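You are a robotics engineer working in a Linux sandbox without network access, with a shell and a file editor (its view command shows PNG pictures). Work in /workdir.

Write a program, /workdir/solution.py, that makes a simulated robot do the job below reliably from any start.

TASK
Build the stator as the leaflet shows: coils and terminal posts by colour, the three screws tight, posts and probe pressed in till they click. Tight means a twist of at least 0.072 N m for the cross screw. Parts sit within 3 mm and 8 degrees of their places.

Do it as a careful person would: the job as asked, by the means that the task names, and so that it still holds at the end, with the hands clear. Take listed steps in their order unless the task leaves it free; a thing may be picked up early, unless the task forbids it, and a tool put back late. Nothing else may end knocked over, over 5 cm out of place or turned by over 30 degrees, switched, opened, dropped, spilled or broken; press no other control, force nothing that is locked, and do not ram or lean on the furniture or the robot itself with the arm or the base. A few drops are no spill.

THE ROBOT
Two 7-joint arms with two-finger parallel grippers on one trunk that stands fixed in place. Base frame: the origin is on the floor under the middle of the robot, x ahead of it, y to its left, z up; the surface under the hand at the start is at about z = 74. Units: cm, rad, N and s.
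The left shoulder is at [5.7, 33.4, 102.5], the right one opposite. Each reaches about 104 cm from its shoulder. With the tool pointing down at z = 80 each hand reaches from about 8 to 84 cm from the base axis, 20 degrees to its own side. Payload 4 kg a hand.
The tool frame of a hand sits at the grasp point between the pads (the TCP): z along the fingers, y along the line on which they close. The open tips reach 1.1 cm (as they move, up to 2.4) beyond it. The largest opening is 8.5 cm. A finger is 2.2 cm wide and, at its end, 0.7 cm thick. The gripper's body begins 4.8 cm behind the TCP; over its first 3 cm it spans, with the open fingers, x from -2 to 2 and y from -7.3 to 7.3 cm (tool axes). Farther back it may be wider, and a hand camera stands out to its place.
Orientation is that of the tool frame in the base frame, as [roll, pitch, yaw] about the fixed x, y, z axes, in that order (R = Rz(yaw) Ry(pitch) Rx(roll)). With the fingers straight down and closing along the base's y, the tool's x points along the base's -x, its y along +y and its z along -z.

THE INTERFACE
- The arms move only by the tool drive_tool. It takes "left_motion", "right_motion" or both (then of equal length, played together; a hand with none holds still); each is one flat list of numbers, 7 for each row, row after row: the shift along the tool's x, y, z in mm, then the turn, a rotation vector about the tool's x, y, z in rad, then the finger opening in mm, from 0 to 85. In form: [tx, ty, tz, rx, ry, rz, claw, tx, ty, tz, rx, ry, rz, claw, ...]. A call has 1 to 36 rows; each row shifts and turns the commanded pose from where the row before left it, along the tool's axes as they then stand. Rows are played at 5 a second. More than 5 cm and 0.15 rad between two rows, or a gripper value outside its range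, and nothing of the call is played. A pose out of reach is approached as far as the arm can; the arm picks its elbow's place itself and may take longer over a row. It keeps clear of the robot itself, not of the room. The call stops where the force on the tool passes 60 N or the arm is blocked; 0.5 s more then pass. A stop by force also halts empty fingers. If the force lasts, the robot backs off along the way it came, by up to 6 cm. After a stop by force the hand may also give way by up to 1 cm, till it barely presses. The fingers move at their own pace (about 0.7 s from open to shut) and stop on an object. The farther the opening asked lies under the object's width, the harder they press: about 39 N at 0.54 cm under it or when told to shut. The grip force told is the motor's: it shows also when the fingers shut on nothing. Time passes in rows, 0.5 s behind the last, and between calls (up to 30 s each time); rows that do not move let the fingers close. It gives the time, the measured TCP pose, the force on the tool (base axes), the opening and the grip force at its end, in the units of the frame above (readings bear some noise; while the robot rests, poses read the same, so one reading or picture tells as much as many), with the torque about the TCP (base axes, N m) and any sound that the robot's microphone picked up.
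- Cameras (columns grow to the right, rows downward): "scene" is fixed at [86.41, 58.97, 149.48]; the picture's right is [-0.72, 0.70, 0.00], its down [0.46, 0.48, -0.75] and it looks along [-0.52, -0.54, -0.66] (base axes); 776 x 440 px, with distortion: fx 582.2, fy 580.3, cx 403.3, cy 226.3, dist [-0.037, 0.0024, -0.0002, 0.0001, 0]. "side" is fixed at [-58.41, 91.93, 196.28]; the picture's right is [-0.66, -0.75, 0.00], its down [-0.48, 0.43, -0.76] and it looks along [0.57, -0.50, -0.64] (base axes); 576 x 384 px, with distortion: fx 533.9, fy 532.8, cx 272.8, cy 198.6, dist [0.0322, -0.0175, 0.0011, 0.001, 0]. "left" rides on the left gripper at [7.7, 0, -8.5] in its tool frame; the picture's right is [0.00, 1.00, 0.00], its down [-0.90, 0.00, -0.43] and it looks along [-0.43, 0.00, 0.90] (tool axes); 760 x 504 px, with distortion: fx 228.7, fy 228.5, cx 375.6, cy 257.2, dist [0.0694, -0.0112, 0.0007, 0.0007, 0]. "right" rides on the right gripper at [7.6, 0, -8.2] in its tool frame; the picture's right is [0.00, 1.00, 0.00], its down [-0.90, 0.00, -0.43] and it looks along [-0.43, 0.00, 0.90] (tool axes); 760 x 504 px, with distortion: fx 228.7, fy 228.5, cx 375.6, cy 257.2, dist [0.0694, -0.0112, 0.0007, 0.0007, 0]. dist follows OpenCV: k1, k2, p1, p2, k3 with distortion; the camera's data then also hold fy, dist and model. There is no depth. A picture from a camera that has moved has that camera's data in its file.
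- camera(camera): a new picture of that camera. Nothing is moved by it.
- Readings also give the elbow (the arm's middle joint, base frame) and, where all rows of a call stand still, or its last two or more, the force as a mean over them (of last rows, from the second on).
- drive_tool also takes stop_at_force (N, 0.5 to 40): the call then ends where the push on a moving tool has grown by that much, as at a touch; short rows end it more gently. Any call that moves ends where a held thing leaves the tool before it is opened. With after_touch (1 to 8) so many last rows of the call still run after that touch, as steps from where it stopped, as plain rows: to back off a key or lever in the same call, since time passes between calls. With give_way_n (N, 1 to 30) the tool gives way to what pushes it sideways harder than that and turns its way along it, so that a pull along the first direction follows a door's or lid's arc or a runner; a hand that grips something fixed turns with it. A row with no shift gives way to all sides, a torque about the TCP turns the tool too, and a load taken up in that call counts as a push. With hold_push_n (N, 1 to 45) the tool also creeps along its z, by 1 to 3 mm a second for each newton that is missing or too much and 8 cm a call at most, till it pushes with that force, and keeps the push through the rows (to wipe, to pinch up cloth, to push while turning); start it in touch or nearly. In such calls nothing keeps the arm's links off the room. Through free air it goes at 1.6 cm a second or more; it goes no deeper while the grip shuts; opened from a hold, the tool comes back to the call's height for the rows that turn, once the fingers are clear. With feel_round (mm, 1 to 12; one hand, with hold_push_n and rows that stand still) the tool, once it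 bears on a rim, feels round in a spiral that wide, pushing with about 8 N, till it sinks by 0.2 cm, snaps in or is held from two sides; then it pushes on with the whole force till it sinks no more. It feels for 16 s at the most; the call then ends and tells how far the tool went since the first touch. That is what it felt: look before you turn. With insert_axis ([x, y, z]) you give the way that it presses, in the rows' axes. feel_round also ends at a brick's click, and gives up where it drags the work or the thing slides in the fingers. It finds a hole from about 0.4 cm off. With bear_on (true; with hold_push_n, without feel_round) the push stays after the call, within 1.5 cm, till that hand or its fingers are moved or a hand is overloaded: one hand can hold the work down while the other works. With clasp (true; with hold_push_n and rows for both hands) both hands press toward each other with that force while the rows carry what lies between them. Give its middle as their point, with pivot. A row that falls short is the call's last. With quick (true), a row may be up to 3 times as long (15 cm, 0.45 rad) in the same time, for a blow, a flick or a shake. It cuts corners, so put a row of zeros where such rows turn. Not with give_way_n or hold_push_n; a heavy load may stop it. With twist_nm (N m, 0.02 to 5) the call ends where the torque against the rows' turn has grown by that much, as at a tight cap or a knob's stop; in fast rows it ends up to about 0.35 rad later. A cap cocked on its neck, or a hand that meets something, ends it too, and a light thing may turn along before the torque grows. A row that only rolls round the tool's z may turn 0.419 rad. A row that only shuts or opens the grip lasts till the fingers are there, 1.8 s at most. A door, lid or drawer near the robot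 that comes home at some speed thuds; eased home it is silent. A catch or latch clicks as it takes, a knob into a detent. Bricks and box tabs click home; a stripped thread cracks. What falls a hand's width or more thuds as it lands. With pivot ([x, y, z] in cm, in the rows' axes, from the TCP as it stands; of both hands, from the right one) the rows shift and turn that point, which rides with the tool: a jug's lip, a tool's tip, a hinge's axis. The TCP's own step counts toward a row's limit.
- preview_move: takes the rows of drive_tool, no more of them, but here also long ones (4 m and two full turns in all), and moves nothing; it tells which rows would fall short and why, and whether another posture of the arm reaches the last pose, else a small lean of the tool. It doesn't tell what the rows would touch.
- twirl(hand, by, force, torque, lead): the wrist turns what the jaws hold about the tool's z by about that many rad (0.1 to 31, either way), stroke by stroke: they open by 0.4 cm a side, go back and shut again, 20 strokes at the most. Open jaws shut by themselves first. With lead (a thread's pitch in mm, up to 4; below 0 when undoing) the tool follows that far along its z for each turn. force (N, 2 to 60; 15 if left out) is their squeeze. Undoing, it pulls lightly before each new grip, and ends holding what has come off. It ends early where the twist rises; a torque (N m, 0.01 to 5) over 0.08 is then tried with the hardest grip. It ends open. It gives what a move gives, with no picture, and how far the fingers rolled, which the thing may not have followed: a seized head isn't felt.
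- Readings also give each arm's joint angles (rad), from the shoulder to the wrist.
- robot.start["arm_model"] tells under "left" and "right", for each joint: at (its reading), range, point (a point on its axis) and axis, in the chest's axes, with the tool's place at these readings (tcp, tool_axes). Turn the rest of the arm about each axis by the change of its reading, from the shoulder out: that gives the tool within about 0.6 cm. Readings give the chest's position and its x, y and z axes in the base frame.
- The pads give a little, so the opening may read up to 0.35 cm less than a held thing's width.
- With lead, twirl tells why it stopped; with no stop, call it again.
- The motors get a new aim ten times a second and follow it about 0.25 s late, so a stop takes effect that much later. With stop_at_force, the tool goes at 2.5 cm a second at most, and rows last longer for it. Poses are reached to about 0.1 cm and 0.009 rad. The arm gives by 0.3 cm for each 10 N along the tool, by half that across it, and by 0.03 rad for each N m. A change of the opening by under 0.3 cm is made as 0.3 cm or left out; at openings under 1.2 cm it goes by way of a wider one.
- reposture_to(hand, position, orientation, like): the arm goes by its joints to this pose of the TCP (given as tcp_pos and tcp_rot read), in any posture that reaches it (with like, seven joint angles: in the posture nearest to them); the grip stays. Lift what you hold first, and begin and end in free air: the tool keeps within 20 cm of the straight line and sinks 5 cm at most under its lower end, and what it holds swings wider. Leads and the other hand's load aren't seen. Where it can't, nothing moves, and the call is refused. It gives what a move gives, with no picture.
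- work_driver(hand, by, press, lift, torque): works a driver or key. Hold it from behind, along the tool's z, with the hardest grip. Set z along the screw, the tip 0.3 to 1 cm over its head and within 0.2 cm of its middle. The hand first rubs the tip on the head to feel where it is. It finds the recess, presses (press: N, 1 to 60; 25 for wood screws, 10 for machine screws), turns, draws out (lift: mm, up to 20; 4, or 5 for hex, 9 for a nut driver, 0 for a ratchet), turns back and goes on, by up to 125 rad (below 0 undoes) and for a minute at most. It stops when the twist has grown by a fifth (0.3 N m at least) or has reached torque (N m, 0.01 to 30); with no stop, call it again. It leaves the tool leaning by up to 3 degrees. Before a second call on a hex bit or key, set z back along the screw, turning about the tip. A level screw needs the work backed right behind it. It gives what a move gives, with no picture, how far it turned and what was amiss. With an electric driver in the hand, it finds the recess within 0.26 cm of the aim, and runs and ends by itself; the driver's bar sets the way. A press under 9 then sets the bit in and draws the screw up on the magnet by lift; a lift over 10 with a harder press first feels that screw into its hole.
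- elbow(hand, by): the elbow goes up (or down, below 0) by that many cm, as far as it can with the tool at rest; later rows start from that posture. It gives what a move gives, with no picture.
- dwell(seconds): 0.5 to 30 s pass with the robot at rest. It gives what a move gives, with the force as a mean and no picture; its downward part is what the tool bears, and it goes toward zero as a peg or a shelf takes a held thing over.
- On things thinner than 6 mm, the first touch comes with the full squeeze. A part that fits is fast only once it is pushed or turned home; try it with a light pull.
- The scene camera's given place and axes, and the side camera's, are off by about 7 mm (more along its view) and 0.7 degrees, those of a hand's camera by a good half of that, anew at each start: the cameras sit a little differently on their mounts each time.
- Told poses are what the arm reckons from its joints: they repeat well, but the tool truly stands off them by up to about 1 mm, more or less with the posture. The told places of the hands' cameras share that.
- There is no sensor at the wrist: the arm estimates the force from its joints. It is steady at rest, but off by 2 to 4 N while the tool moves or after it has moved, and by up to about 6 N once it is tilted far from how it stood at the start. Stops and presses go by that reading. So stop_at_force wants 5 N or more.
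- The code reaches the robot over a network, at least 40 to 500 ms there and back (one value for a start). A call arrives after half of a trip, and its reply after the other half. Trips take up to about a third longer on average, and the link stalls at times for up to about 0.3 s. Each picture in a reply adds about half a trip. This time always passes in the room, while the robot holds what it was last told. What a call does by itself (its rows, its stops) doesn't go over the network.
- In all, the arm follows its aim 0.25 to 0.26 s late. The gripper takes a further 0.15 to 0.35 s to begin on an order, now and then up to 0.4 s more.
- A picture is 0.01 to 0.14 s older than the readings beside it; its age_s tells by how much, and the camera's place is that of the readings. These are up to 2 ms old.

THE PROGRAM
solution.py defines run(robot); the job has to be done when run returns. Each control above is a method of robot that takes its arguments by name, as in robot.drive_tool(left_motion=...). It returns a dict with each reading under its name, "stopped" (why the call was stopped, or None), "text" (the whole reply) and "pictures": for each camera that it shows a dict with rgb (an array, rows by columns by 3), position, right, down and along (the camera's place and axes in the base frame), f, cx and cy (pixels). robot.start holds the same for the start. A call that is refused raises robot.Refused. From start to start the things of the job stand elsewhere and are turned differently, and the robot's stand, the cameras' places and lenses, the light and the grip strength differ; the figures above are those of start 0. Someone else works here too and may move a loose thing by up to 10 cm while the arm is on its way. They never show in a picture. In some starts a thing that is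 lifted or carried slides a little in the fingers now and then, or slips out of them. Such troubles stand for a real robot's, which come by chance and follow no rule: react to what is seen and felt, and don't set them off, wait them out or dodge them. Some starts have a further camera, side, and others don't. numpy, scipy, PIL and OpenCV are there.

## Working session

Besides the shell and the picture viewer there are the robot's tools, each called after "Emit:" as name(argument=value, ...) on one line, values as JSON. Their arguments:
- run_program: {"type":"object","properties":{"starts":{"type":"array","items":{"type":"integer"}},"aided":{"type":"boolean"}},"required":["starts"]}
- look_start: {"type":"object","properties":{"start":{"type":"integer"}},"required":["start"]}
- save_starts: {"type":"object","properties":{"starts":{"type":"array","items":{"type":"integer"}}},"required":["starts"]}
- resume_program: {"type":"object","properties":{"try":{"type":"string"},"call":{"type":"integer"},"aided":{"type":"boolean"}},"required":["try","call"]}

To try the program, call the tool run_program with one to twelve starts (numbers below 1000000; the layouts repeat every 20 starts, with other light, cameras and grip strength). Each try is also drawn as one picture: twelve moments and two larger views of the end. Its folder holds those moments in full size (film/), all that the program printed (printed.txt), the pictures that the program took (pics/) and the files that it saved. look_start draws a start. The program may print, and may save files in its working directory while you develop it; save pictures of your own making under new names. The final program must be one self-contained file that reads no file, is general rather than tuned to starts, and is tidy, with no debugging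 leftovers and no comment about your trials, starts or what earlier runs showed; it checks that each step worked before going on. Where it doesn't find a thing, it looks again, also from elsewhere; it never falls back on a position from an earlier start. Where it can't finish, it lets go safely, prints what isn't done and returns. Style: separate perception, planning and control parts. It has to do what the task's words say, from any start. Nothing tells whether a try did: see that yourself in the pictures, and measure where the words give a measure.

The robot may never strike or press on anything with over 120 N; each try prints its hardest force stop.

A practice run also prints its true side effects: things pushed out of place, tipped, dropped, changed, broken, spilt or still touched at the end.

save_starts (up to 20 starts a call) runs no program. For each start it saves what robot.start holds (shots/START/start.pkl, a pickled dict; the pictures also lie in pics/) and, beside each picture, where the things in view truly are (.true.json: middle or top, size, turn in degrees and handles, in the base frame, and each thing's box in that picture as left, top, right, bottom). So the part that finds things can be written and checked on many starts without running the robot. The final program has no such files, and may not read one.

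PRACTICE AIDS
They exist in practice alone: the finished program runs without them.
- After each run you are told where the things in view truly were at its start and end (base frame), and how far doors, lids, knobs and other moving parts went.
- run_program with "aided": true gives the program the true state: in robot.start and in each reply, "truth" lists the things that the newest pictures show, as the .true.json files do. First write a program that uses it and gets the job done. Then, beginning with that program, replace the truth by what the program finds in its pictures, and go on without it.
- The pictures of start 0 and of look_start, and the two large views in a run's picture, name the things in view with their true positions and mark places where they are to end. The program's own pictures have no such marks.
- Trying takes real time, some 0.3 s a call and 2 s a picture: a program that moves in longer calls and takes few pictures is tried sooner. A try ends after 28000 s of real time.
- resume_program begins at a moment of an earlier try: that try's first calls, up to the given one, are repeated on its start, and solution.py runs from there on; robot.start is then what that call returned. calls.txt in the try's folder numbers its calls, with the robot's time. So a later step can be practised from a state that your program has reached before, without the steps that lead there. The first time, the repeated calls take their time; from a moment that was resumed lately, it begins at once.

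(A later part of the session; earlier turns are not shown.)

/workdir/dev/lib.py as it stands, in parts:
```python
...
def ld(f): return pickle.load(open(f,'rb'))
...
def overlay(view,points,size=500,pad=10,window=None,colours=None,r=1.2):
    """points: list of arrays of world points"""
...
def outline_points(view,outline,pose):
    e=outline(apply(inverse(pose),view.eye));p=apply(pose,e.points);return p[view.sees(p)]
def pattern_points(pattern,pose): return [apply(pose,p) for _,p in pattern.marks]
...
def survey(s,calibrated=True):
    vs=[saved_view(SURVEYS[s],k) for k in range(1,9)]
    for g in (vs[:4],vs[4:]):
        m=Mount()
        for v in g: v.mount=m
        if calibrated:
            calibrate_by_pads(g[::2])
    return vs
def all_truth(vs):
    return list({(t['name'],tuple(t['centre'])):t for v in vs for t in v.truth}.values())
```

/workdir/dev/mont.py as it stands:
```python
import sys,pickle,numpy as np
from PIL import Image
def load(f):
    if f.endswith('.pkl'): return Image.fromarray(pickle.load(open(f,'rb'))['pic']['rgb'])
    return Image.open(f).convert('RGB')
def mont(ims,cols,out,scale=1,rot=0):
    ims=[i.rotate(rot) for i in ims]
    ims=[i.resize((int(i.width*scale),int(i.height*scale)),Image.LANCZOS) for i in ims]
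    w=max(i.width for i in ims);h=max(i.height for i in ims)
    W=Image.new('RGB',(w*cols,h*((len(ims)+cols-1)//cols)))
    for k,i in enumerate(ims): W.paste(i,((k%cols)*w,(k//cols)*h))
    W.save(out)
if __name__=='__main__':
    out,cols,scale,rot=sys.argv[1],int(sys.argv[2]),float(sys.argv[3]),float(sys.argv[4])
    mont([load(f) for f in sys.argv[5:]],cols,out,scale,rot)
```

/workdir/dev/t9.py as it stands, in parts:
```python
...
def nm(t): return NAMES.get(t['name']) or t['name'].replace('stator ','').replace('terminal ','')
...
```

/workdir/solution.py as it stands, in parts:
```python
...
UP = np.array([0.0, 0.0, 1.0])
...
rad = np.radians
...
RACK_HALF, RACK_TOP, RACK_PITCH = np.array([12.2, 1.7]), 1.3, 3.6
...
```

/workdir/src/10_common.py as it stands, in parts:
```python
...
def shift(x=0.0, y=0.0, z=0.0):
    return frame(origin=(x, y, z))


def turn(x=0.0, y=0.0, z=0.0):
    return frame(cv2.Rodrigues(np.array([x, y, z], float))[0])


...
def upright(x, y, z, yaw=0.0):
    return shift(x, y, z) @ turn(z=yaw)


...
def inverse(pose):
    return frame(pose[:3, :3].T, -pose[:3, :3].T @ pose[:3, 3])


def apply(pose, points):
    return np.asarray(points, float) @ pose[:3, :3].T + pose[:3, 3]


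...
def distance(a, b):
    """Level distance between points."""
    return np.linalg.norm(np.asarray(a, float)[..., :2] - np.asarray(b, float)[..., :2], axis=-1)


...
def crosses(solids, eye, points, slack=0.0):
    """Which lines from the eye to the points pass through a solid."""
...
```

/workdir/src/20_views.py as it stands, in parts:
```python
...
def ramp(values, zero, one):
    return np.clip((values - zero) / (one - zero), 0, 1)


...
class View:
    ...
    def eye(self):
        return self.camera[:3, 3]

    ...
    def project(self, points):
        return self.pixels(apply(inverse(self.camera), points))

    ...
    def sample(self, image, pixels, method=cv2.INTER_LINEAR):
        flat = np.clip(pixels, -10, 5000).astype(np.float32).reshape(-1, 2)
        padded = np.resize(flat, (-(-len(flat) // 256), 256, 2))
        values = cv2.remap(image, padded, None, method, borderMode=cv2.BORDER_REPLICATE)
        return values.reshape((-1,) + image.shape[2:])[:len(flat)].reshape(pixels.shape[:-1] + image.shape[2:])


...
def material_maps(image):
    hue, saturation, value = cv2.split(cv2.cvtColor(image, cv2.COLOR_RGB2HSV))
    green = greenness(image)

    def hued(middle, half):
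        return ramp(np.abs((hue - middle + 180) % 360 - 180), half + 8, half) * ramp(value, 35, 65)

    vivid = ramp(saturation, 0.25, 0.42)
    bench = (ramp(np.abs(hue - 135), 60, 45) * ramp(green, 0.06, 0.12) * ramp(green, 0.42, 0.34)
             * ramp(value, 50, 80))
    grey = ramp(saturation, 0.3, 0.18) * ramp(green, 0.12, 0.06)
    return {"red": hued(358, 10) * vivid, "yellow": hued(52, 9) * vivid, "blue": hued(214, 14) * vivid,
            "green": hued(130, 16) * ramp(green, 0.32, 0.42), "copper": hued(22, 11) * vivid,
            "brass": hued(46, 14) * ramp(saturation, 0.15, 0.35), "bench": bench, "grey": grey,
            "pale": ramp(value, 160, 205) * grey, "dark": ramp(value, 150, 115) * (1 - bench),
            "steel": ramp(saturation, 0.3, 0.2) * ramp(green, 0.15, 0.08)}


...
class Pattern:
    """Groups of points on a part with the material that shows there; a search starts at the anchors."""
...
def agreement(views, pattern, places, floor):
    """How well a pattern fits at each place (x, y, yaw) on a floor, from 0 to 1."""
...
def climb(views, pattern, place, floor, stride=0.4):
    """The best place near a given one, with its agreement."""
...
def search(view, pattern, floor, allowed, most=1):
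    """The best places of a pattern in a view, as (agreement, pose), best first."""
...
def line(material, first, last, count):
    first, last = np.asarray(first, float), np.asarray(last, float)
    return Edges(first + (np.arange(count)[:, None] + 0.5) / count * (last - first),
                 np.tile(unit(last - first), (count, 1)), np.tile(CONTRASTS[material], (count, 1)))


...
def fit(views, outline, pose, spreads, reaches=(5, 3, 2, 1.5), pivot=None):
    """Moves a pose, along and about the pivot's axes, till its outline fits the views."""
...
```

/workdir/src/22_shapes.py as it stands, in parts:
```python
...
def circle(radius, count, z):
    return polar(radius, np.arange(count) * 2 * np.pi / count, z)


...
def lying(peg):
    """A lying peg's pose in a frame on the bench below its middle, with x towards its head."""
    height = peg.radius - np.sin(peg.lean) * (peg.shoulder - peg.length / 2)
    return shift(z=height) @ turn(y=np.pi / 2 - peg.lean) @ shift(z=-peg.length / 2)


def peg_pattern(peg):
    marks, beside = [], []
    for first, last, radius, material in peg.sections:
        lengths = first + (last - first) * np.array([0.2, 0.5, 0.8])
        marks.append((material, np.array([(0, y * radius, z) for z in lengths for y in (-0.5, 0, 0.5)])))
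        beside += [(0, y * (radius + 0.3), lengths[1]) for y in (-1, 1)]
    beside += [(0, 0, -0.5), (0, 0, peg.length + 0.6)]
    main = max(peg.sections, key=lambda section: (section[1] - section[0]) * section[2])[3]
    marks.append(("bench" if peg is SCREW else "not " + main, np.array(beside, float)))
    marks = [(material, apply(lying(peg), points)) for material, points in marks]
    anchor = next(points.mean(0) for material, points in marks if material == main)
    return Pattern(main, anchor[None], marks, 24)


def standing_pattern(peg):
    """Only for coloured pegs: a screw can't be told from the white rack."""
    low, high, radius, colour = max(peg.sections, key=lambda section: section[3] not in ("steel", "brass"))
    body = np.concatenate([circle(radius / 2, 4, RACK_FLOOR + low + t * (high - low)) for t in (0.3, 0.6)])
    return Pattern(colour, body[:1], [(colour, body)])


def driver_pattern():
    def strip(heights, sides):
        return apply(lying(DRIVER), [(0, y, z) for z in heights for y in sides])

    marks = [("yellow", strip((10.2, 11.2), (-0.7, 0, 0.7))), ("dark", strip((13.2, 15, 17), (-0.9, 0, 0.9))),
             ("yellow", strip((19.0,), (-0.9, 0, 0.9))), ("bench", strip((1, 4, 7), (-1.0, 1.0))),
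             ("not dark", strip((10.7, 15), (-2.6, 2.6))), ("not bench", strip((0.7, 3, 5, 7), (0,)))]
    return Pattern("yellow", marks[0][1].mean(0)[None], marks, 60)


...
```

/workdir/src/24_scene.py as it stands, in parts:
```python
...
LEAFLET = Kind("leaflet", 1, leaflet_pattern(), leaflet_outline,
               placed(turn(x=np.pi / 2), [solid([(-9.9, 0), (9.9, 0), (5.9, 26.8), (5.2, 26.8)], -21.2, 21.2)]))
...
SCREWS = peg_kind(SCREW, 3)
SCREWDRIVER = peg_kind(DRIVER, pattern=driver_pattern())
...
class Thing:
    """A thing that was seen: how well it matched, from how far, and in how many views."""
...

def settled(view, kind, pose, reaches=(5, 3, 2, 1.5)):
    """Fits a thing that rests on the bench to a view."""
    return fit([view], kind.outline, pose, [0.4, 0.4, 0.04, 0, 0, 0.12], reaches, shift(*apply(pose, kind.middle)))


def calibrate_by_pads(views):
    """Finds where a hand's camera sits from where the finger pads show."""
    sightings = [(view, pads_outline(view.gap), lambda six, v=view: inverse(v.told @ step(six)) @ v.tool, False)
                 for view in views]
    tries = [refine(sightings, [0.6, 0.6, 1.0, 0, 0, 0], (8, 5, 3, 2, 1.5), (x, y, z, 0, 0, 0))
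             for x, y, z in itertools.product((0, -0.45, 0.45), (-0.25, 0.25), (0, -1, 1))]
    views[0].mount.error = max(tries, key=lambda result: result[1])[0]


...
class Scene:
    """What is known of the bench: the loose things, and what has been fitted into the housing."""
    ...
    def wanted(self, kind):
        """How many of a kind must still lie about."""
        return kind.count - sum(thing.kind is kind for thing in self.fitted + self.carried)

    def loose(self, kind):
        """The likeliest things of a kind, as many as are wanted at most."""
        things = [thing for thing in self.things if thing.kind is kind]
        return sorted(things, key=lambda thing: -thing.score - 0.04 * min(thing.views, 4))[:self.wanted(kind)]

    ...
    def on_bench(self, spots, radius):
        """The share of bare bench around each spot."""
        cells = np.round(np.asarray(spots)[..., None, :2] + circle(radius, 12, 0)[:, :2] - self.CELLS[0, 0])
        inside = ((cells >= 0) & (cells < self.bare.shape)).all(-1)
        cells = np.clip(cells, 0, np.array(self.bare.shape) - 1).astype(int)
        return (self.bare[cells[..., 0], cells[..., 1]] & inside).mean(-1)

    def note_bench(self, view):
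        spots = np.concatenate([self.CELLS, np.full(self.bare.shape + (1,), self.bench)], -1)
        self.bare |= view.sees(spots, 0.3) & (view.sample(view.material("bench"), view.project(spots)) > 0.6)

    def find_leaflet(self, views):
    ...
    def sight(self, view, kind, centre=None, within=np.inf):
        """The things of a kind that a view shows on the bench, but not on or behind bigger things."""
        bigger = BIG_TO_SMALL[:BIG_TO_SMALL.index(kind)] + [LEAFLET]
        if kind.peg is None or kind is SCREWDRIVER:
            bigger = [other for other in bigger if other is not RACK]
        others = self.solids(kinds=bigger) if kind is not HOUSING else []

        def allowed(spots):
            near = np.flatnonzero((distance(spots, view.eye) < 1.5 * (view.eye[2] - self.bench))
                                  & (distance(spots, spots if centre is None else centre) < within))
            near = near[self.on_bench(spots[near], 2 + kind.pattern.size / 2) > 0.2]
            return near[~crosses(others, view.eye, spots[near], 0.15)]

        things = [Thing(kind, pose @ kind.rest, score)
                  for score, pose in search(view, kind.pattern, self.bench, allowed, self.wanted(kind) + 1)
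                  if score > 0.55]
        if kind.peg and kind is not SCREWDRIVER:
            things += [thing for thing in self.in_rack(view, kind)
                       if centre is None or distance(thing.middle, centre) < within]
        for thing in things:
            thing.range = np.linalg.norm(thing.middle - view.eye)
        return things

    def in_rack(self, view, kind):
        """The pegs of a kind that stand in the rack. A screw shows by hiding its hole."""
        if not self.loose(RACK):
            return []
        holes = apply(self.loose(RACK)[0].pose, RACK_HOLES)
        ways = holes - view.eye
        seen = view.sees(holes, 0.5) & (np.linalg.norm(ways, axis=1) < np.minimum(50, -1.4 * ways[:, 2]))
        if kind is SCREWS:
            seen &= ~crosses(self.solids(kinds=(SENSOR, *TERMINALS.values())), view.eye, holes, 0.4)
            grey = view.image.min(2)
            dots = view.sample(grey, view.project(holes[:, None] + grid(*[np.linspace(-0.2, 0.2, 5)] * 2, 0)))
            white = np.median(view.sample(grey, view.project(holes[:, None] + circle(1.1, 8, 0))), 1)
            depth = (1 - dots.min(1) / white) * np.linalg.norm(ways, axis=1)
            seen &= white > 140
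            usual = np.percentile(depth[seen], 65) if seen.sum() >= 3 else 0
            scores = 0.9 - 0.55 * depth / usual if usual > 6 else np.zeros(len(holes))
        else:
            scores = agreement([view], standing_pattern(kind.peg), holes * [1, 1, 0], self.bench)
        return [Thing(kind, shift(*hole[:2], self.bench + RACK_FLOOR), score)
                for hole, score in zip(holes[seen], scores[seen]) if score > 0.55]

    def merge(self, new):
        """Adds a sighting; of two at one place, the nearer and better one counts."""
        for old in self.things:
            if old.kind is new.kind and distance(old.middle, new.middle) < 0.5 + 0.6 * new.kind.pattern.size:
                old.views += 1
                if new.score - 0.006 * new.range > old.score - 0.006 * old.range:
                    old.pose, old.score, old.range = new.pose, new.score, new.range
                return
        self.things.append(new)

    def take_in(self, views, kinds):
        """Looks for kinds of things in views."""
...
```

```bash
cd /workdir/dev; (python t9.py 0 1 2 3 4 5 6 8 9 > ../tmp/a.txt &  python t9.py 10 11 12 13 15 16 17 18 19 > ../tmp/b.txt; wait); cat ../tmp/a.txt ../tmp/b.txt
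```

```text
0 0.3 1.3 17.9s low 0.55 spare 0.96 rack [ 52.9 -27.7] 90 1.00 | OFF screwdriver 1.2 at [ 34.7 -40.4] 0.88 n3 | OFF blue coil 0.7 at [32.9 44. ] 0.98 n3 | OFF red post 56.6 at [34.8 22. ] 0.55 n1 | OFF yellow post 97.0 at [41.9 61.2] 0.94 n2
1 0.4 1.2 20.4s low 0.81 spare 0.97 rack [ 62.8 -23. ] 90 1.00 | OFF screwdriver 0.9 at [ 47.1 -27.8] 0.86 n5 | MISSING red post | OFF screw 10.6 at [ 56.6 -27.8] 0.95 n5
2 0.3 1.2 21.2s low 0.68 spare 0.98 rack [ 57.8 -18.4] 90 1.00 | OFF screwdriver 1.1 at [ 40.2 -31.1] 0.82 n4 | OFF yellow post 45.9 at [54.1 31.1] 0.93 n4 | OFF screw 30.0 at [ 43.6 -29.4] 0.97 n5
3 0.4 1.6 20.3s low 0.63 spare 0.98 MISSING housing | rack [ 57.8 -33. ] 90 1.00 | OFF screwdriver 0.9 at [ 42.3 -41.6] 0.90 n3 | OFF yellow coil 0.8 at [50.3 12.4] 0.99 n12 | OFF blue post 45.9 at [39.  12.8] 0.63 n1 | OFF red post 0.7 at [ 78.7 -25.9] 0.87 n3 | OFF yellow post 62.6 at [27.5  7. ] 0.95 n1 | OFF screw 23.1 at [ 49.8 -41.5] 0.96 n5
4 0.3 1.2 25.1s low 0.68 spare 0.99 rack [ 48.  -23.1] 91 1.00 | OFF yellow coil 0.7 at [51. 13.] 0.99 n8 | OFF blue post 46.2 at [ 86.4 -56.5] 0.68 n1
5 0.3 1.2 22.0s low 0.67 spare 0.98 leaflet [92.3  7.9] 8 0.94 | rack [ 68.  -23.2] 90 0.97 | OFF yellow coil 1.0 at [73.3 15.8] 0.99 n6 | OFF yellow coil 0.6 at [49.2 25.5] 0.93 n15 | OFF probe 0.6 at [ 83.3 -32.9] 0.87 n2 | OFF red post 59.9 at [54.1 31. ] 0.67 n1 | OFF yellow post 32.6 at [ 42.9 -34.8] 0.96 n2 | OFF screw 33.0 at [ 51.7 -32.3] 0.91 n4
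6 0.3 1.1 16.4s low 0.59 spare 0.98 leaflet [93.5 -4.2] -3 0.95 | rack [ 67.9 -23.1] 90 1.00 | OFF screwdriver 0.7 at [ 53.2 -33. ] 0.96 n5 | OFF blue post 47.2 at [ 57.9 -56.9] 0.63 n1 | OFF yellow post 30.3 at [ 53.1 -32.5] 0.99 n3 | OFF screw 19.7 at [ 61.5 -38. ] 0.94 n7
8 0.3 1.1 16.1s low 0.60 spare 1.00 rack [ 53.  -23.2] 90 1.00 | OFF screwdriver 1.0 at [ 34.4 -29.6] 0.86 n3 | OFF yellow coil 1.3 at [41.2 26.9] 0.99 n7 | OFF screw 14.8 at [ 42.6 -28.8] 0.95 n6
9 0.3 1.2 12.7s low 0.66 spare 0.98 rack [ 52.8 -23.1] 90 1.00 | OFF screwdriver 1.0 at [ 34.9 -28.7] 0.92 n3 | OFF blue coil 0.9 at [38.8 37. ] 0.89 n3 | OFF screw 26.2 at [ 40.4 -38.9] 1.00 n4
10 0.3 1.4 18.0s low 0.80 spare 0.96 rack [ 57.7 -28.1] 90 1.00 | OFF screwdriver 0.7 at [ 44.4 -36.8] 0.88 n5
11 0.3 1.2 19.4s low 0.70 spare 0.96 rack [ 53.1 -33.2] 90 1.00 | OFF screwdriver 0.7 at [ 38.1 -45.3] 0.91 n2 | OFF yellow coil 0.7 at [47.3 18.3] 1.00 n7 | OFF screw 5.6 at [ 46.8 -44.2] 0.95 n4
12 0.4 1.4 18.0s low 0.67 spare 0.99 rack [ 62.9 -23.1] 90 1.00 | OFF screwdriver 1.0 at [ 44.1 -35.9] 0.91 n4 | MISSING red post | OFF screw 14.3 at [ 50.2 -35.7] 0.95 n6 | OFF screw 13.5 at [ 52.5 -35.9] 0.95 n4
13 0.4 1.4 22.9s low 0.71 spare 1.00 rack [ 47.9 -23.1] 90 1.00 | OFF screwdriver 1.0 at [ 29.7 -34.9] 0.81 n2 | OFF screw 16.6 at [ 46.9 -41.4] 1.00 n5
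15 0.5 1.2 17.1s low 0.59 spare 0.97 rack [ 52.8 -23.2] 90 1.00 | OFF screwdriver 1.1 at [ 36.9 -34.4] 0.91 n3 | OFF yellow post 92.4 at [41.7 65.2] 0.95 n1
16 0.4 1.6 20.6s low 0.67 spare 0.95 rack [ 67.9 -28.1] 90 1.00 | OFF screwdriver 0.9 at [ 49.5 -40.7] 0.94 n4 | MISSING red coil | MISSING blue post
17 0.3 1.2 14.9s low 0.62 spare 0.99 rack [ 63.  -22.9] 90 1.00 | OFF screwdriver 0.9 at [ 49.5 -29.1] 0.88 n5 | OFF yellow coil 0.8 at [41.7  7.3] 0.87 n11 | OFF screw 13.3 at [ 58.1 -28.8] 0.96 n8 | OFF screw 17.7 at [ 53.  -29.4] 0.94 n3
18 0.3 1.1 16.8s low 0.82 spare 0.95 rack [ 62.9 -37.9] 90 1.00 | OFF screwdriver 1.0 at [ 46.  -45.4] 0.94 n4 | OFF blue post 1.0 at [ 57.  -37.9] 0.88 n4 | OFF yellow post 91.4 at [30.4 31. ] 0.96 n1 | OFF screw 0.8 at [ 70.7 -14.7] 0.97 n3
19 0.3 1.2 15.4s low 0.63 spare 0.98 OFF leaflet 27.4 at [92.7 38.2] 0.63 n1 | rack [ 62.9 -22.9] -90 1.00 | OFF screwdriver 0.8 at [ 44.7 -35.2] 0.92 n4 | OFF blue post 55.6 at [45.9 31.1] 0.69 n1 | OFF red post 1.1 at [ 76.9 -15.5] 0.76 n3
```

```bash
cd /workdir/dev; cat > t10.py <<'E'
from lib import *
from t9 import nm
def show(s,name,out,kind):
    vs=survey(s);T=[t for t in all_truth(vs) if nm(t)==name]
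    ims=[]
    for t in T:
        c=np.array(t['centre'])
        for v in sorted(vs,key=lambda v:np.linalg.norm(v.eye-c))[:3]:
            uv=v.project(c);w=230/np.linalg.norm(v.eye-c)*(12 if name=='housing' else 4)
            ims.append(overlay(v,[],250,window=(*(uv-w),*(uv+w))))
            r=search(v,kind.pattern,74,lambda p:distance(p,c)<8,2)
            print(s,name,c,[(round(a,2),p[:2,3].round(1)) for a,p in r])
    return ims
ims=show(3,'housing',0,HOUSING)+show(16,'red coil',0,COILS['red'])+show(16,'blue post',0,TERMINALS['blue'])+show(1,'red post',0,TERMINALS['red'])+show(8,'yellow coil',0,COILS['yellow'])
mont(ims,6,'../tmp/a.png')
E
python t10.py
```

```text
3 housing [42.  -9.  77.3] [(np.float32(0.47), array([41.8, -9. ])), (np.float32(0.2), array([ 51.4, -12.4]))]
3 housing [42.  -9.  77.3] [(np.float32(0.5), array([41.7, -9. ])), (np.float32(0.26), array([ 41.4, -14.2]))]
3 housing [42.  -9.  77.3] [(np.float32(0.38), array([41.7, -9. ])), (np.float32(0.18), array([38.5, -1.7]))]
16 red coil [48.9  2.6 77.1] [(np.float32(0.94), array([47.6, -0.5])), (np.float32(0.77), array([46.8,  5.5]))]
16 red coil [48.9  2.6 77.1] [(np.float32(1.0), array([48.1, -0.6])), (np.float32(0.96), array([52. ,  4.3]))]
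16 red coil [48.9  2.6 77.1] [(np.float32(0.54), array([46.7, -0.2])), (np.float32(0.47), array([51.4,  3.2]))]
16 red coil [69.3 32.6 77.1] [(np.float32(0.59), array([72. , 32.9])), (np.float32(0.45), array([65.6, 32.8]))]
16 red coil [69.3 32.6 77.1] [(np.float32(0.74), array([72.2, 33.2])), (np.float32(0.69), array([67.9, 35.7]))]
16 red coil [69.3 32.6 77.1] []
16 blue post [ 76.8 -29.2  74.7] [(np.float32(0.33), array([ 76.8, -29.2]))]
16 blue post [ 76.8 -29.2  74.7] [(np.float32(0.25), array([ 76.5, -29.1]))]
16 blue post [ 76.8 -29.2  74.7] [(np.float32(0.41), array([ 76.6, -29.4]))]
1 red post [ 63.  -30.2  76.1] [(np.float32(0.41), array([ 62.8, -30.3]))]
1 red post [ 63.  -30.2  76.1] [(np.float32(0.46), array([ 63. , -30.8]))]
1 red post [ 63.  -30.2  76.1] []
8 yellow coil [41.6 28.2 77.1] [(np.float32(0.96), array([45.1, 19.4])), (np.float32(0.83), array([39.3, 30.7]))]
8 yellow coil [41.6 28.2 77.1] [(np.float32(0.79), array([43.2, 25.2])), (np.float32(0.76), array([41.3, 30.9]))]
8 yellow coil [41.6 28.2 77.1] [(np.float32(0.97), array([45.1, 18.8])), (np.float32(0.9), array([38.9, 18.7]))]
8 yellow coil [42.  20.1 77.1] [(np.float32(0.78), array([44.3, 27. ])), (np.float32(0.76), array([41.3, 30.9]))]
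8 yellow coil [42.  20.1 77.1] [(np.float32(0.97), array([45.1, 19. ])), (np.float32(0.9), array([38.9, 18.7]))]
8 yellow coil [42.  20.1 77.1] [(np.float32(0.96), array([45.1, 19.4])), (np.float32(0.8), array([39.3, 30.8]))]
```

View /workdir/tmp/a.png

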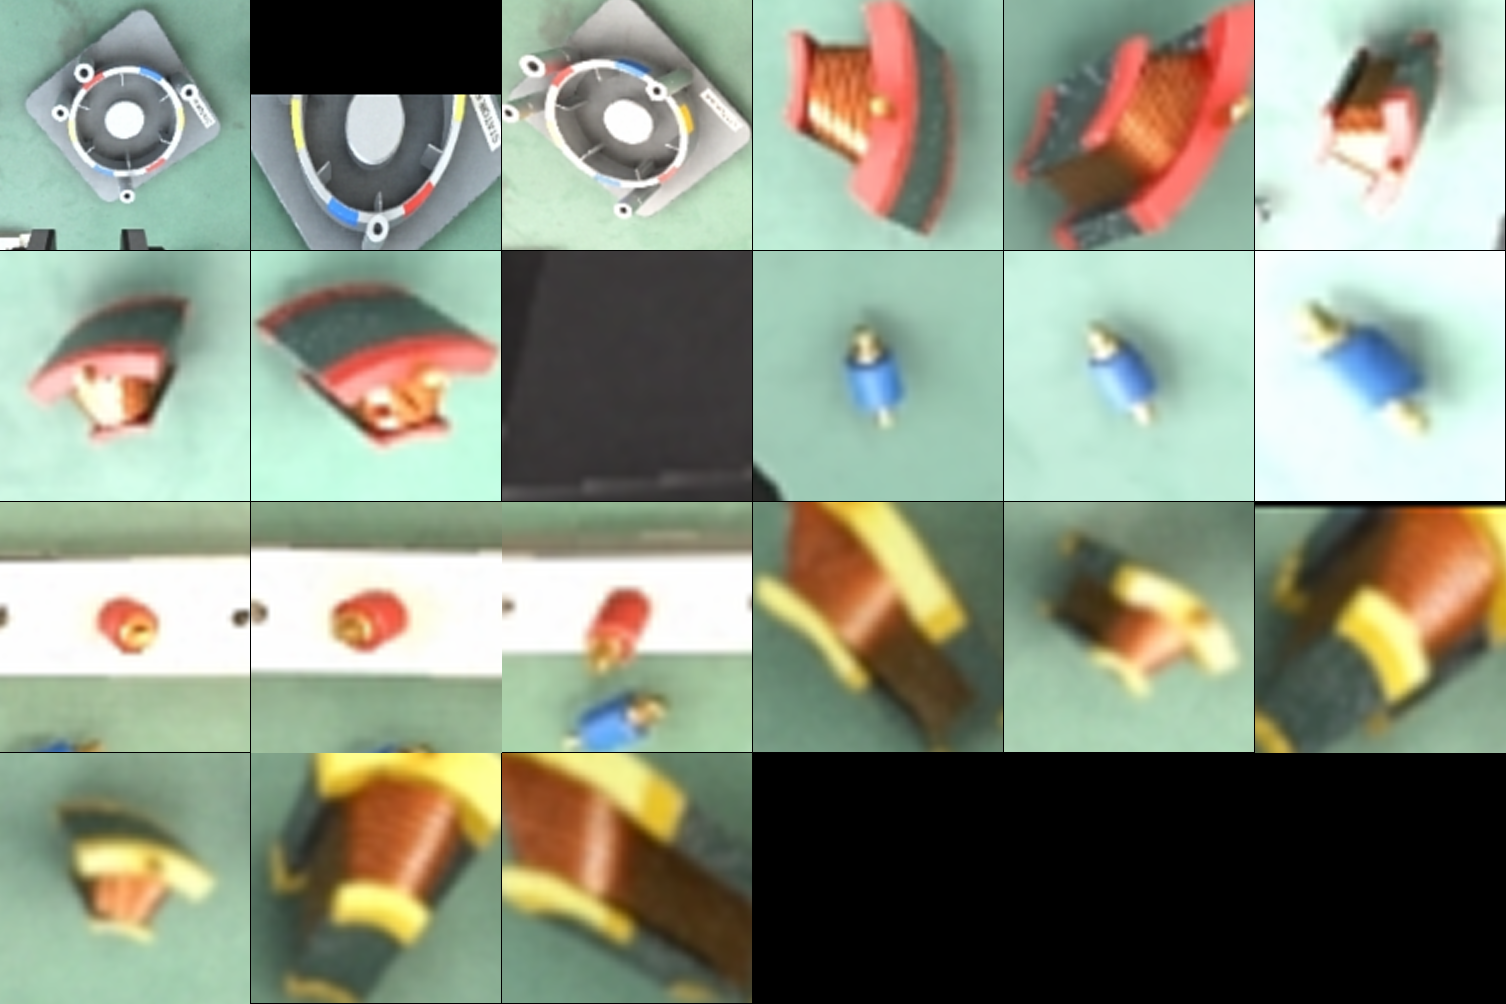

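```bash
cd /workdir/dev; python - <<'E'
import re
p='/workdir/src/22_shapes.py';s=open(p).read()
old=s[s.index("def peg_pattern(peg):"):s.index("def standing_pattern")]
new='''def peg_pattern(peg):
    marks, beside = [], []
    for first, last, radius, material in peg.sections:
        lengths = first + (last - first) * np.array([0.2, 0.5, 0.8])
        marks.append((material, [(0, y * radius, z) for z in lengths for y in (-0.5, 0, 0.5)]))
        beside += [(0, y * (radius + 0.35), lengths[1]) for y in (-1, 1)]
    main = max(peg.sections, key=lambda section: (section[1] - section[0]) * section[2])[3]
    marks += [("bench", beside), ("bench", [(0, 0, -0.55), (0, 0, peg.length + 0.7)]), ("not " + main, beside)]
    marks = [(material, apply(lying(peg), points)) for material, points in marks]
    anchor = next(points.mean(0) for material, points in marks if material == main)
    return Pattern(main, anchor[None], marks, 24)


'''
s=s.replace(old,new)
s=s.replace("circle(radius / 2, 4, RACK_FLOOR + low + t * (high - low)) for t in (0.3, 0.6)])","circle(0.8 * radius, 6, RACK_FLOOR + low + t * (high - low)) for t in (0.2, 0.5)])")
open(p,'w').write(s)
p='/workdir/src/20_views.py';s=open(p).read()
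s=s.replace('''"brass": hued(46, 14) * ramp(saturation, 0.15, 0.35), "bench"''','''"brass": np.maximum(hued(48, 18) * ramp(saturation, 0.1, 0.25), 0.4 * grey), "bench"''')
open(p,'w').write(s)
E
cat > t11.py <<'E'
from lib import *
from t9 import nm
rows=[]
for s in map(int,sys.argv[2:]):
    vs=survey(s);T=all_truth(vs);S=Scene()
    for v in vs:S.note_bench(v)
    for k in BIG_TO_SMALL:
        if k is RACK: continue
        ts=[t for t in T if nm(t)==k.name]
        for i,v in enumerate(vs):
            def allowed(spots):
                near=np.flatnonzero(distance(spots,v.eye)<1.5*(v.eye[2]-74))
                return near[S.on_bench(spots[near],2+k.pattern.size/2)>.2]
            for sc,p in search(v,k.pattern,74,allowed,k.count+1):
                if sc<.25: continue
                f=settled(v,k,p@k.rest)
                m=apply(f.pose,k.middle)
                d=[distance(m,t['centre']) for t in ts]
                t=ts[int(np.argmin(d))] if ts else None
                rows.append(dict(s=s,v=i+1,k=k.name,sc=sc,sh=f.share,d=min(d) if d else -1,r=np.linalg.norm(m-v.eye),m=m,pose=f.pose,p0=p,t=t,ob=S.on_bench(m,2+k.pattern.size/2)))
pickle.dump(rows,open(sys.argv[1],'wb'))
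E
(python t11.py ../tmp/r1.pkl 0 1 2 3 4 5 6 8 9 & python t11.py ../tmp/r2.pkl 10 11 12 13 15 16 17 18 19; wait)
cat > t12.py <<'E'
from lib import *
import matplotlib; matplotlib.use('Agg'); import matplotlib.pyplot as plt
rows=ld('../tmp/r1.pkl')+ld('../tmp/r2.pkl')
names=[k.name for k in BIG_TO_SMALL if k is not RACK]
fig,ax=plt.subplots(3,4,figsize=(16,11))
for a,n in zip(ax.flat,names):
    R=[r for r in rows if r['k']==n and r['d']>=0]
    lim={'ring':1.4,'screwdriver':1.5}.get(n,.7)
    for sel,c in ((lambda r:r['d']>3,'r'),(lambda r:lim<=r['d']<=3,'orange'),(lambda r:r['d']<lim,'g')):
        Q=[r for r in R if sel(r)];a.scatter([r['sc'] for r in Q],[r['sh'] for r in Q],c=c,s=10)
    a.set_title(n);a.set_xlim(.2,1.02);a.set_ylim(0,1.02)
plt.tight_layout();plt.savefig('../tmp/a.png',dpi=80)
E
python t12.py
```

```text
Traceback (most recent call last):
  File "/workdir/dev/t12.py", line 2, in <module>
    import matplotlib; matplotlib.use('Agg'); import matplotlib.pyplot as plt
    ^^^^^^^^^^^^^^^^^
ModuleNotFoundError: No module named 'matplotlib'
```

```bash
cd /workdir/dev; cat >> lib.py <<'E'
def scatter(groups,title,size=330,lim=(0,1,0,1)):
    im=np.full((size,size,3),255,np.uint8)
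    for t in np.linspace(0,1,11):
        cv2.line(im,(int(t*(size-1)),0),(int(t*(size-1)),size),(225,225,225));cv2.line(im,(0,int(t*(size-1))),(size,int(t*(size-1))),(225,225,225))
    for pts,c in groups:
        for x,y in pts: cv2.circle(im,(int((x-lim[0])/(lim[1]-lim[0])*(size-1)),int((1-(y-lim[2])/(lim[3]-lim[2]))*(size-1))),2,c,-1)
    cv2.putText(im,title,(5,15),0,.5,(0,0,0));cv2.rectangle(im,(0,0),(size-1,size-1),(0,0,0));return Image.fromarray(im)
E
cat > t12.py <<'E'
from lib import *
rows=ld('../tmp/r1.pkl')+ld('../tmp/r2.pkl')
ims=[]
for n in [k.name for k in BIG_TO_SMALL if k is not RACK]:
    R=[r for r in rows if r['k']==n and r['d']>=0]
    lim={'ring':1.4,'screwdriver':1.5}.get(n,.7)
    ims.append(scatter([([(r['sc'],r['sh']) for r in R if sel(r)],c) for sel,c in ((lambda r:r['d']>3,(255,0,0)),(lambda r:lim<=r['d']<=3,(255,170,0)),(lambda r:r['d']<lim,(0,160,0)))],n))
mont(ims,4,'../tmp/a.png')
E
python t12.py
```

```text
(no output)
```

View /workdir/tmp/a.png

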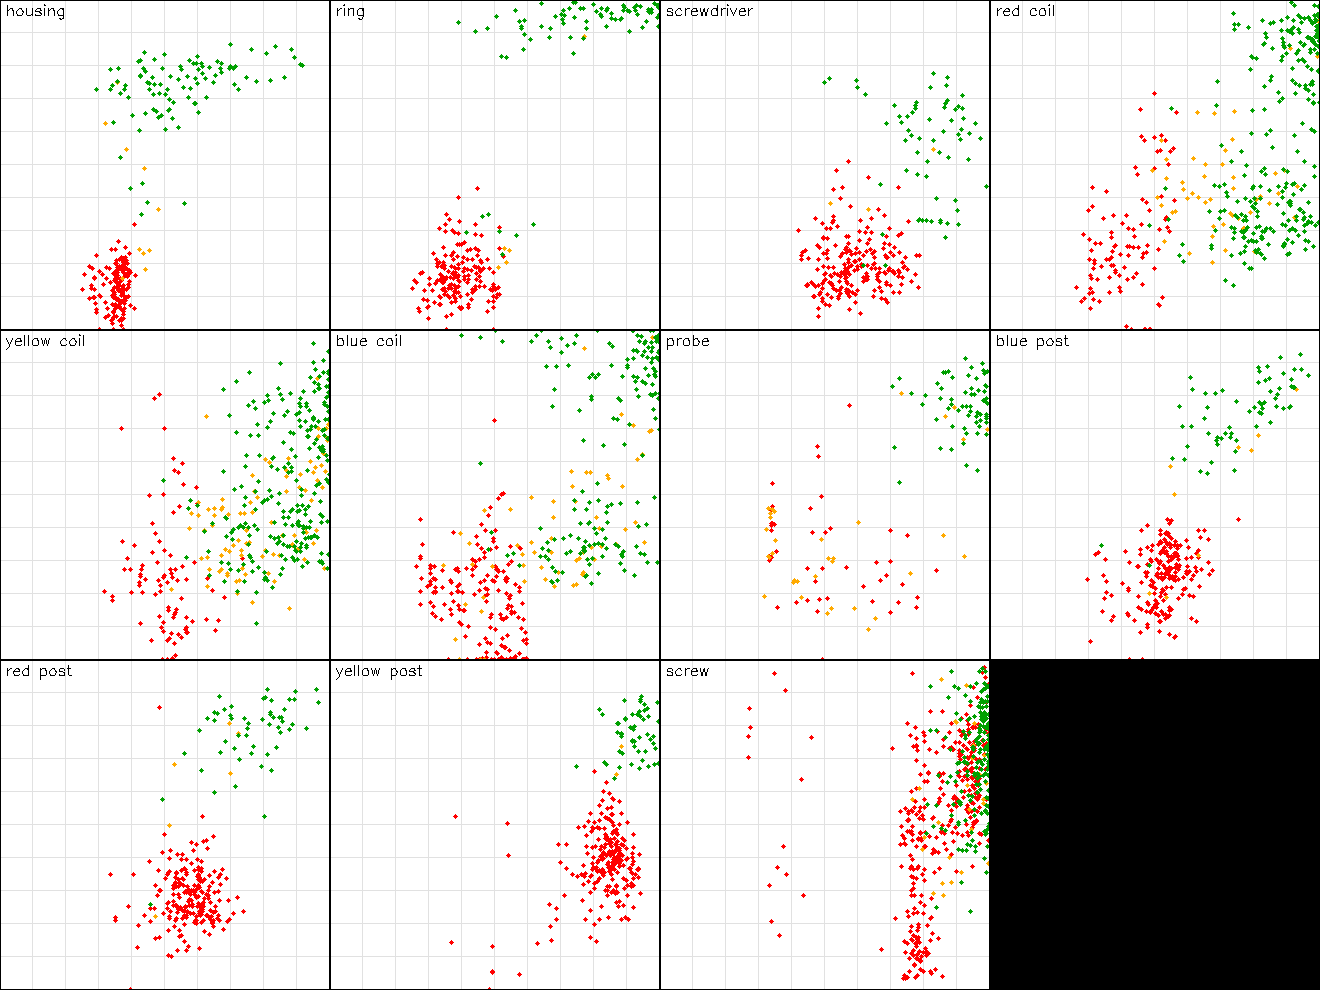

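```bash
cd /workdir/dev; python - <<'E'
p='/workdir/src/24_scene.py';s=open(p).read()
old=s[s.index("        def allowed(spots):"):s.index("        if kind.peg and kind is not SCREWDRIVER:")]
new='''        def allowed(spots):
            near = np.flatnonzero((distance(spots, view.eye) < 1.5 * (view.eye[2] - self.bench))
                                  & (distance(spots, spots if centre is None else centre) < within))
            near = near[self.on_bench(spots[near], 2 + kind.pattern.size / 2) > 0.3]
            return near[~crosses(others, view.eye, spots[near], 0.5 if kind is SCREWS else 0.15)]

        things = []
        for match, pose in search(view, kind.pattern, self.bench, allowed, 2 * self.wanted(kind) + 1):
            if match > 0.28:
                fitted = settled(view, kind, pose @ kind.rest)
                things.append(Thing(kind, fitted.pose, (match + fitted.share) / 2))
        things = [thing for thing in things if thing.score > (0.7 if kind is SCREWS else 0.54)]
'''
s=s.replace(old,new)
s=s.replace('''            if old.kind is new.kind and distance(old.middle, new.middle) < 0.5 + 0.6 * new.kind.pattern.size:
                old.views += 1
                if new.score - 0.006 * new.range > old.score - 0.006 * old.range:''','''            if old.kind is new.kind and distance(old.middle, new.middle) < 0.5 + 0.6 * new.kind.pattern.size:
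                old.views += 1
                if new.score - 0.004 * new.range > old.score - 0.004 * old.range:''')
open(p,'w').write(s)
E
(python t9.py 0 1 2 3 4 5 6 8 9 > ../tmp/a.txt &  python t9.py 10 11 12 13 15 16 17 18 19 > ../tmp/b.txt; wait); cat ../tmp/a.txt ../tmp/b.txt | sed 's/rack \[[^|]*//'
```

```text
0 0.3 1.3 21.4s low 0.70 spare 0.82 | MISSING red post
1 0.5 1.3 29.6s low 0.73 spare 0.86 | MISSING red post | OFF screw 10.9 at [ 55.5 -27.9] 0.93 n6
2 0.3 1.3 26.9s low 0.73 spare 0.81 | OFF screwdriver 0.9 at [ 40.3 -30.8] 0.73 n6 | OFF yellow coil 0.7 at [43.5 26.9] 0.90 n10
3 0.3 1.3 30.0s low 0.64 spare 0.83 
4 0.3 1.3 32.8s low 0.78 spare 0.87 
5 0.5 1.2 28.8s low 0.75 spare 0.80 leaflet [92.3  7.9] 8 0.94 | | OFF yellow coil 0.8 at [73.4 16. ] 0.85 n9 | OFF screw 0.6 at [ 81.  -16.7] 0.89 n2 | OFF screw 14.8 at [ 81.3 -32. ] 0.89 n1
6 0.3 1.2 25.6s low 0.71 spare 0.76 leaflet [93.5 -4.2] -3 0.95 | | OFF yellow post 0.7 at [ 83.3 -36.6] 0.76 n2
8 0.3 1.3 25.5s low 0.71 spare 0.86 
9 0.3 1.3 24.0s low 0.71 spare 0.80 | OFF screwdriver 0.7 at [ 35.2 -28.5] 0.81 n3 | OFF blue coil 0.9 at [38.9 37. ] 0.71 n2 | OFF screw 18.3 at [ 43.8 -31.5] 0.78 n4
10 0.3 1.3 24.2s low 0.82 spare 0.80 
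11 0.3 1.2 26.9s low 0.72 spare 0.70 | OFF screw 6.2 at [ 46.2 -44.8] 0.82 n3
12 0.3 1.4 25.0s low 0.80 spare 0.88 | MISSING red post
13 0.4 1.8 31.1s low 0.56 spare 0.78 | OFF screw 3.7 at [ 47.9 -19.5] 0.80 n1
15 0.4 1.2 27.8s low 0.67 spare 0.76 | OFF screwdriver 0.6 at [ 37.3 -35. ] 0.67 n3
16 0.8 2.4 30.2s low 0.72 spare 0.72 | OFF screwdriver 0.6 at [ 49.8 -40.9] 0.77 n3
17 0.4 1.6 25.7s low 0.74 spare 0.90 | MISSING blue post | OFF screw 13.6 at [ 58.  -29.2] 0.86 n4
18 0.3 1.5 26.0s low 0.72 spare 0.78 | OFF screwdriver 0.6 at [ 45.8 -46.1] 0.72 n5
19 0.4 1.7 23.0s low 0.63 spare 0.84 OFF leaflet 27.4 at [92.7 38.2] 0.63 n1 | | OFF blue coil 0.7 at [53.9 29.3] 0.99 n6 | OFF screw 20.5 at [ 53.9 -32.4] 0.87 n3
```

```bash
cd /workdir/dev; cat > t10.py <<'E'
from lib import *
from t9 import nm
ims=[]
for s in (1,17,19,9):
    vs=survey(s);S=Scene();S.take_in(vs,[RACK,SCREWDRIVER]);th=S.loose(SCREWDRIVER)[0]
    print([t for t in all_truth(vs) if nm(t)=='screwdriver'],th.middle,np.degrees(np.arctan2(th.pose[1,2],th.pose[0,2])))
    for v in sorted(vs,key=lambda v:np.linalg.norm(v.eye-th.middle))[:2]:
        ims.append(overlay(v,[outline_points(v,SCREWDRIVER.outline,th.pose)],380,r=.8))
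for s in (0,1,12,17):
    vs=survey(s);S=Scene();S.take_in(vs,[RACK]);
    for t in all_truth(vs):
        if 'post' in t['name'] and t['centre'][2]>75.5 and (('red' in t['name']) != (s==17)):
            c=np.array(t['centre']);print(s,t)
            v=min(vs,key=lambda v:np.linalg.norm(v.eye-c))
            ims.append(overlay(v,[apply(S.loose(RACK)[0].pose,RACK_HOLES),c[None]],380))
mont(ims,4,'../tmp/a.png')
E
python t10.py
```

```text
[{'name': 'cross screwdriver', 'centre': [47.8, -27.3, 75.5], 'size': [20.4, 3.4, 3.1], 'yaw': -1.0, 'tilt': 0, 'foot_top_z': [74.0, 77.1], 'handles': [[42.2, -27.2, 75.5]]}] [ 47.246 -27.461  75.604] 176.5058627156246
[{'name': 'cross screwdriver', 'centre': [50.4, -28.9, 75.5], 'size': [20.4, 3.4, 3.1], 'yaw': 1.0, 'tilt': 0, 'foot_top_z': [74.0, 77.1], 'handles': [[44.8, -29.0, 75.5]]}] [ 50.051 -29.001  75.6  ] 179.03473041582512
[{'name': 'cross screwdriver', 'centre': [45.4, -35.4, 75.5], 'size': [20.4, 3.4, 3.1], 'yaw': 18.0, 'tilt': 0, 'foot_top_z': [74.0, 77.1], 'handles': [[40.0, -37.1, 75.5]]}] [ 44.871 -35.404  75.607] -160.0777863847211
[{'name': 'cross screwdriver', 'centre': [35.9, -28.6, 75.5], 'size': [20.4, 3.4, 3.1], 'yaw': -21.0, 'tilt': 0, 'foot_top_z': [74.0, 77.1], 'handles': [[30.6, -26.6, 75.5]]}] [ 35.214 -28.508  75.592] 159.90204341500987
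0 {'name': 'red terminal post', 'centre': [53.0, -31.6, 76.1], 'size': [1.4, 1.4, 3.4], 'yaw': -90.0, 'tilt': 0, 'foot_top_z': [74.4, 77.8]}
1 {'name': 'red terminal post', 'centre': [63.0, -30.2, 76.1], 'size': [1.4, 1.4, 3.4], 'yaw': -139.0, 'tilt': 0, 'foot_top_z': [74.4, 77.8]}
12 {'name': 'red terminal post', 'centre': [63.0, -26.6, 76.1], 'size': [1.4, 1.4, 3.4], 'yaw': -90.0, 'tilt': 0, 'foot_top_z': [74.4, 77.8]}
17 {'name': 'blue terminal post', 'centre': [63.0, -23.0, 76.1], 'size': [1.4, 1.4, 3.4], 'yaw': -90.0, 'tilt': 0, 'foot_top_z': [74.4, 77.8]}
```

View /workdir/tmp/a.png

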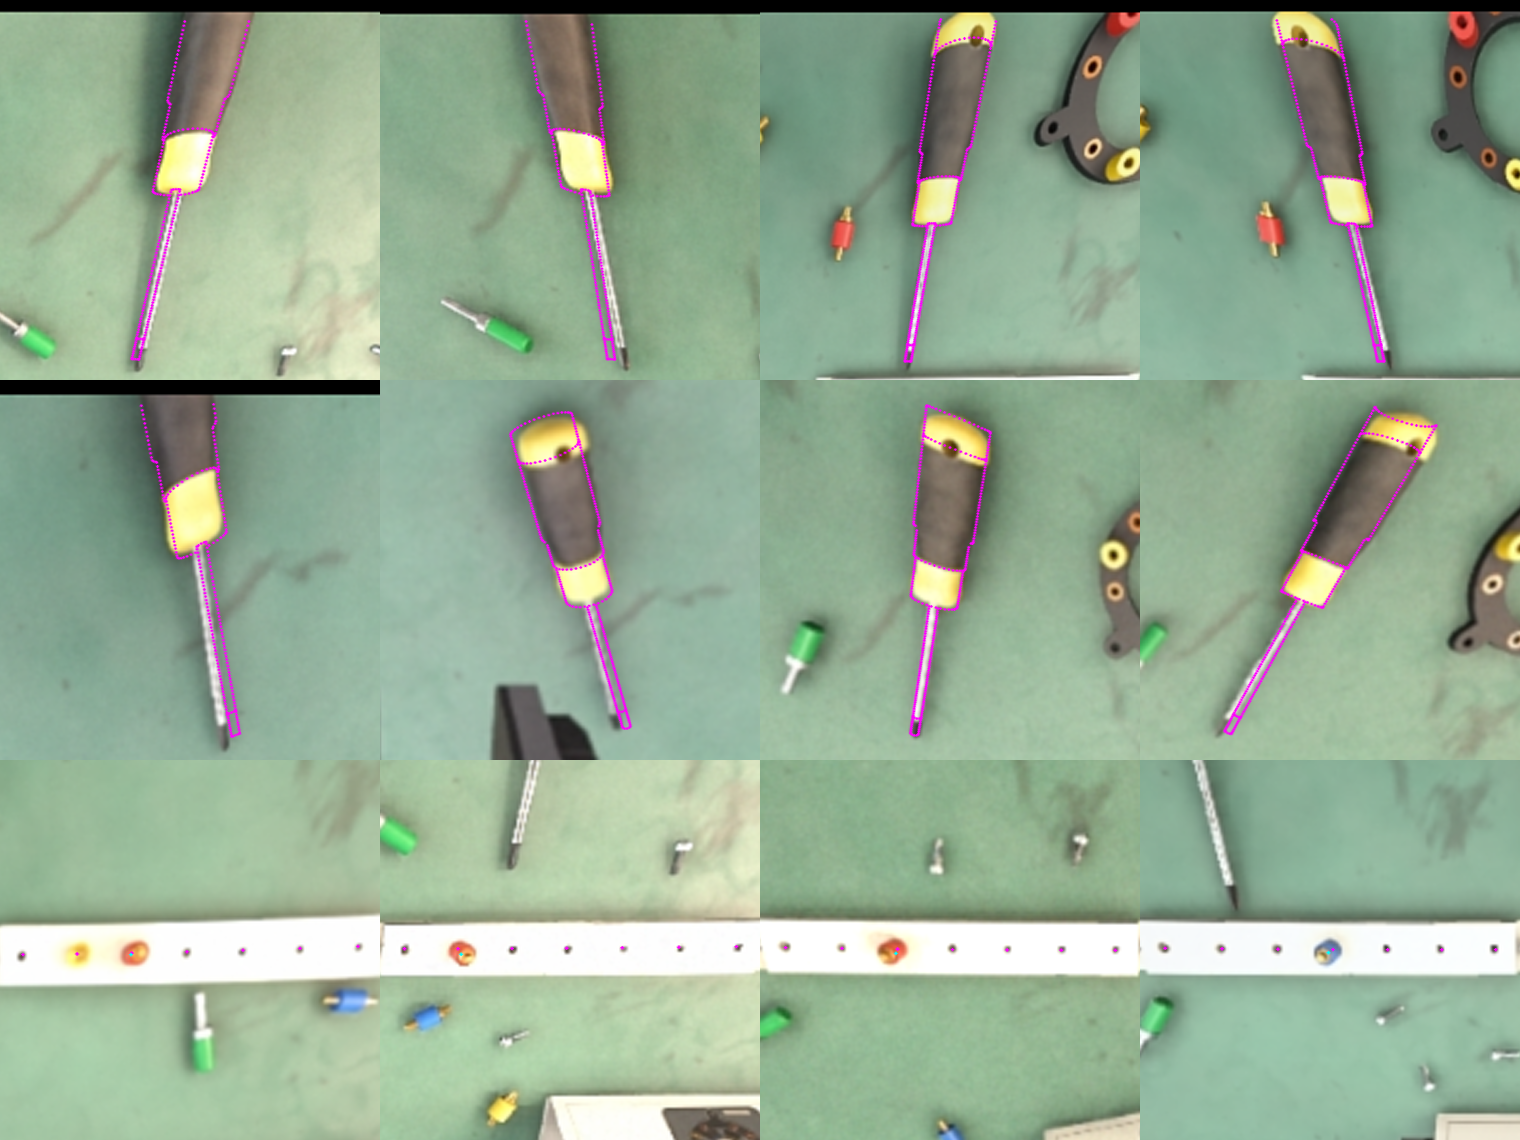

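```bash
cd /workdir/dev; python - <<'E'
p='/workdir/src/22_shapes.py';s=open(p).read()
old=s[s.index("def standing_pattern"):s.index("def driver_pattern")]
s=s.replace(old,'')
open(p,'w').write(s)
p='/workdir/src/24_scene.py';s=open(p).read()
old=s[s.index("            scores = agreement([view], standing_pattern"):s.index("        return [Thing(kind, shift(*hole[:2]")]
new='''            low, high, radius, colour = max(kind.peg.sections, key=lambda section: section[1] - section[0]
                                            if section[3] != "steel" else 0)
            body = np.concatenate([circle(0.8 * radius, 8, RACK_FLOOR - RACK_TOP + z)
                                   for z in np.linspace(low, high, 5)[1:-1]])
            share = {name: view.sample(view.material(name), view.project(holes[:, None] + body)).mean(1)
                     for name in (colour, "red", "blue")}
            scores = 0.9 * ramp(share[colour], 0, 0.3)
            if colour == "yellow":
                scores *= ramp(share["red"] + share["blue"], 0.15, 0.05)
'''
s=s.replace(old,new)
old=s[s.index("def settled("):s.index("def calibrate_by_pads")]
new='''def settled(views, kind, pose):
    """Fits a thing that rests on the bench to views. A thin shaft needs several beginnings."""
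    pivot = shift(*apply(pose, kind.middle))
    handle = shift(*apply(pose, kind.peg.waist * UP)) if kind is SCREWDRIVER else pivot
    return max((fit(views, kind.outline, handle @ turn(z=yaw) @ inverse(handle) @ pose,
                    [0.4, 0.4, 0.04, 0, 0, 0.12], (5, 3, 2, 1.5), pivot)
                for yaw in ((0, -0.035, 0.035, -0.07, 0.07) if kind is SCREWDRIVER else (0,))),
               key=lambda result: result.share)


'''
s=s.replace(old,new)
s=s.replace("fitted = settled(view, kind, pose @ kind.rest)","fitted = settled([view], kind, pose @ kind.rest)")
open(p,'w').write(s)
E
cat > t10.py <<'E'
from lib import *
from t9 import nm
vs=survey(19);print([t for t in all_truth(vs) if nm(t)=='leaflet'])
t=[t for t in all_truth(vs) if nm(t)=='leaflet'][0]
S=Scene();S.find_leaflet(vs);P=S.loose(LEAFLET)[0].pose
ims=[overlay(v,pattern_points(LEAFLET.pattern,upright(*t['centre'][:2],74,rad(t['yaw']+90)))+[np.concatenate(pattern_points(LEAFLET.pattern,P))],380,window=(0,0,760,504),r=2) for v in vs]
mont(ims,4,'../tmp/a.png')
for y in np.arange(0,360,90): print(climb(vs,LEAFLET.pattern,np.array([*t['centre'][:2],rad(t['yaw']+y)]),74,1.5))
E
python t10.py
```

```text
[{'name': 'leaflet', 'centre': [85.0, 11.9, 87.3], 'size': [42.0, 19.3, 26.5], 'yaw': -86.0, 'tilt': 0, 'foot_top_z': [74.0, 100.5]}]
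(np.float32(0.31879804), array([84.812, 11.15 , -1.542]))
(np.float32(0.5212613), array([84.625, 11.9  ,  0.053]))
(np.float32(0.31626633), array([84.344, 11.244,  1.736]))
(np.float32(0.4814325), array([83.125, 11.9  ,  3.244]))
```

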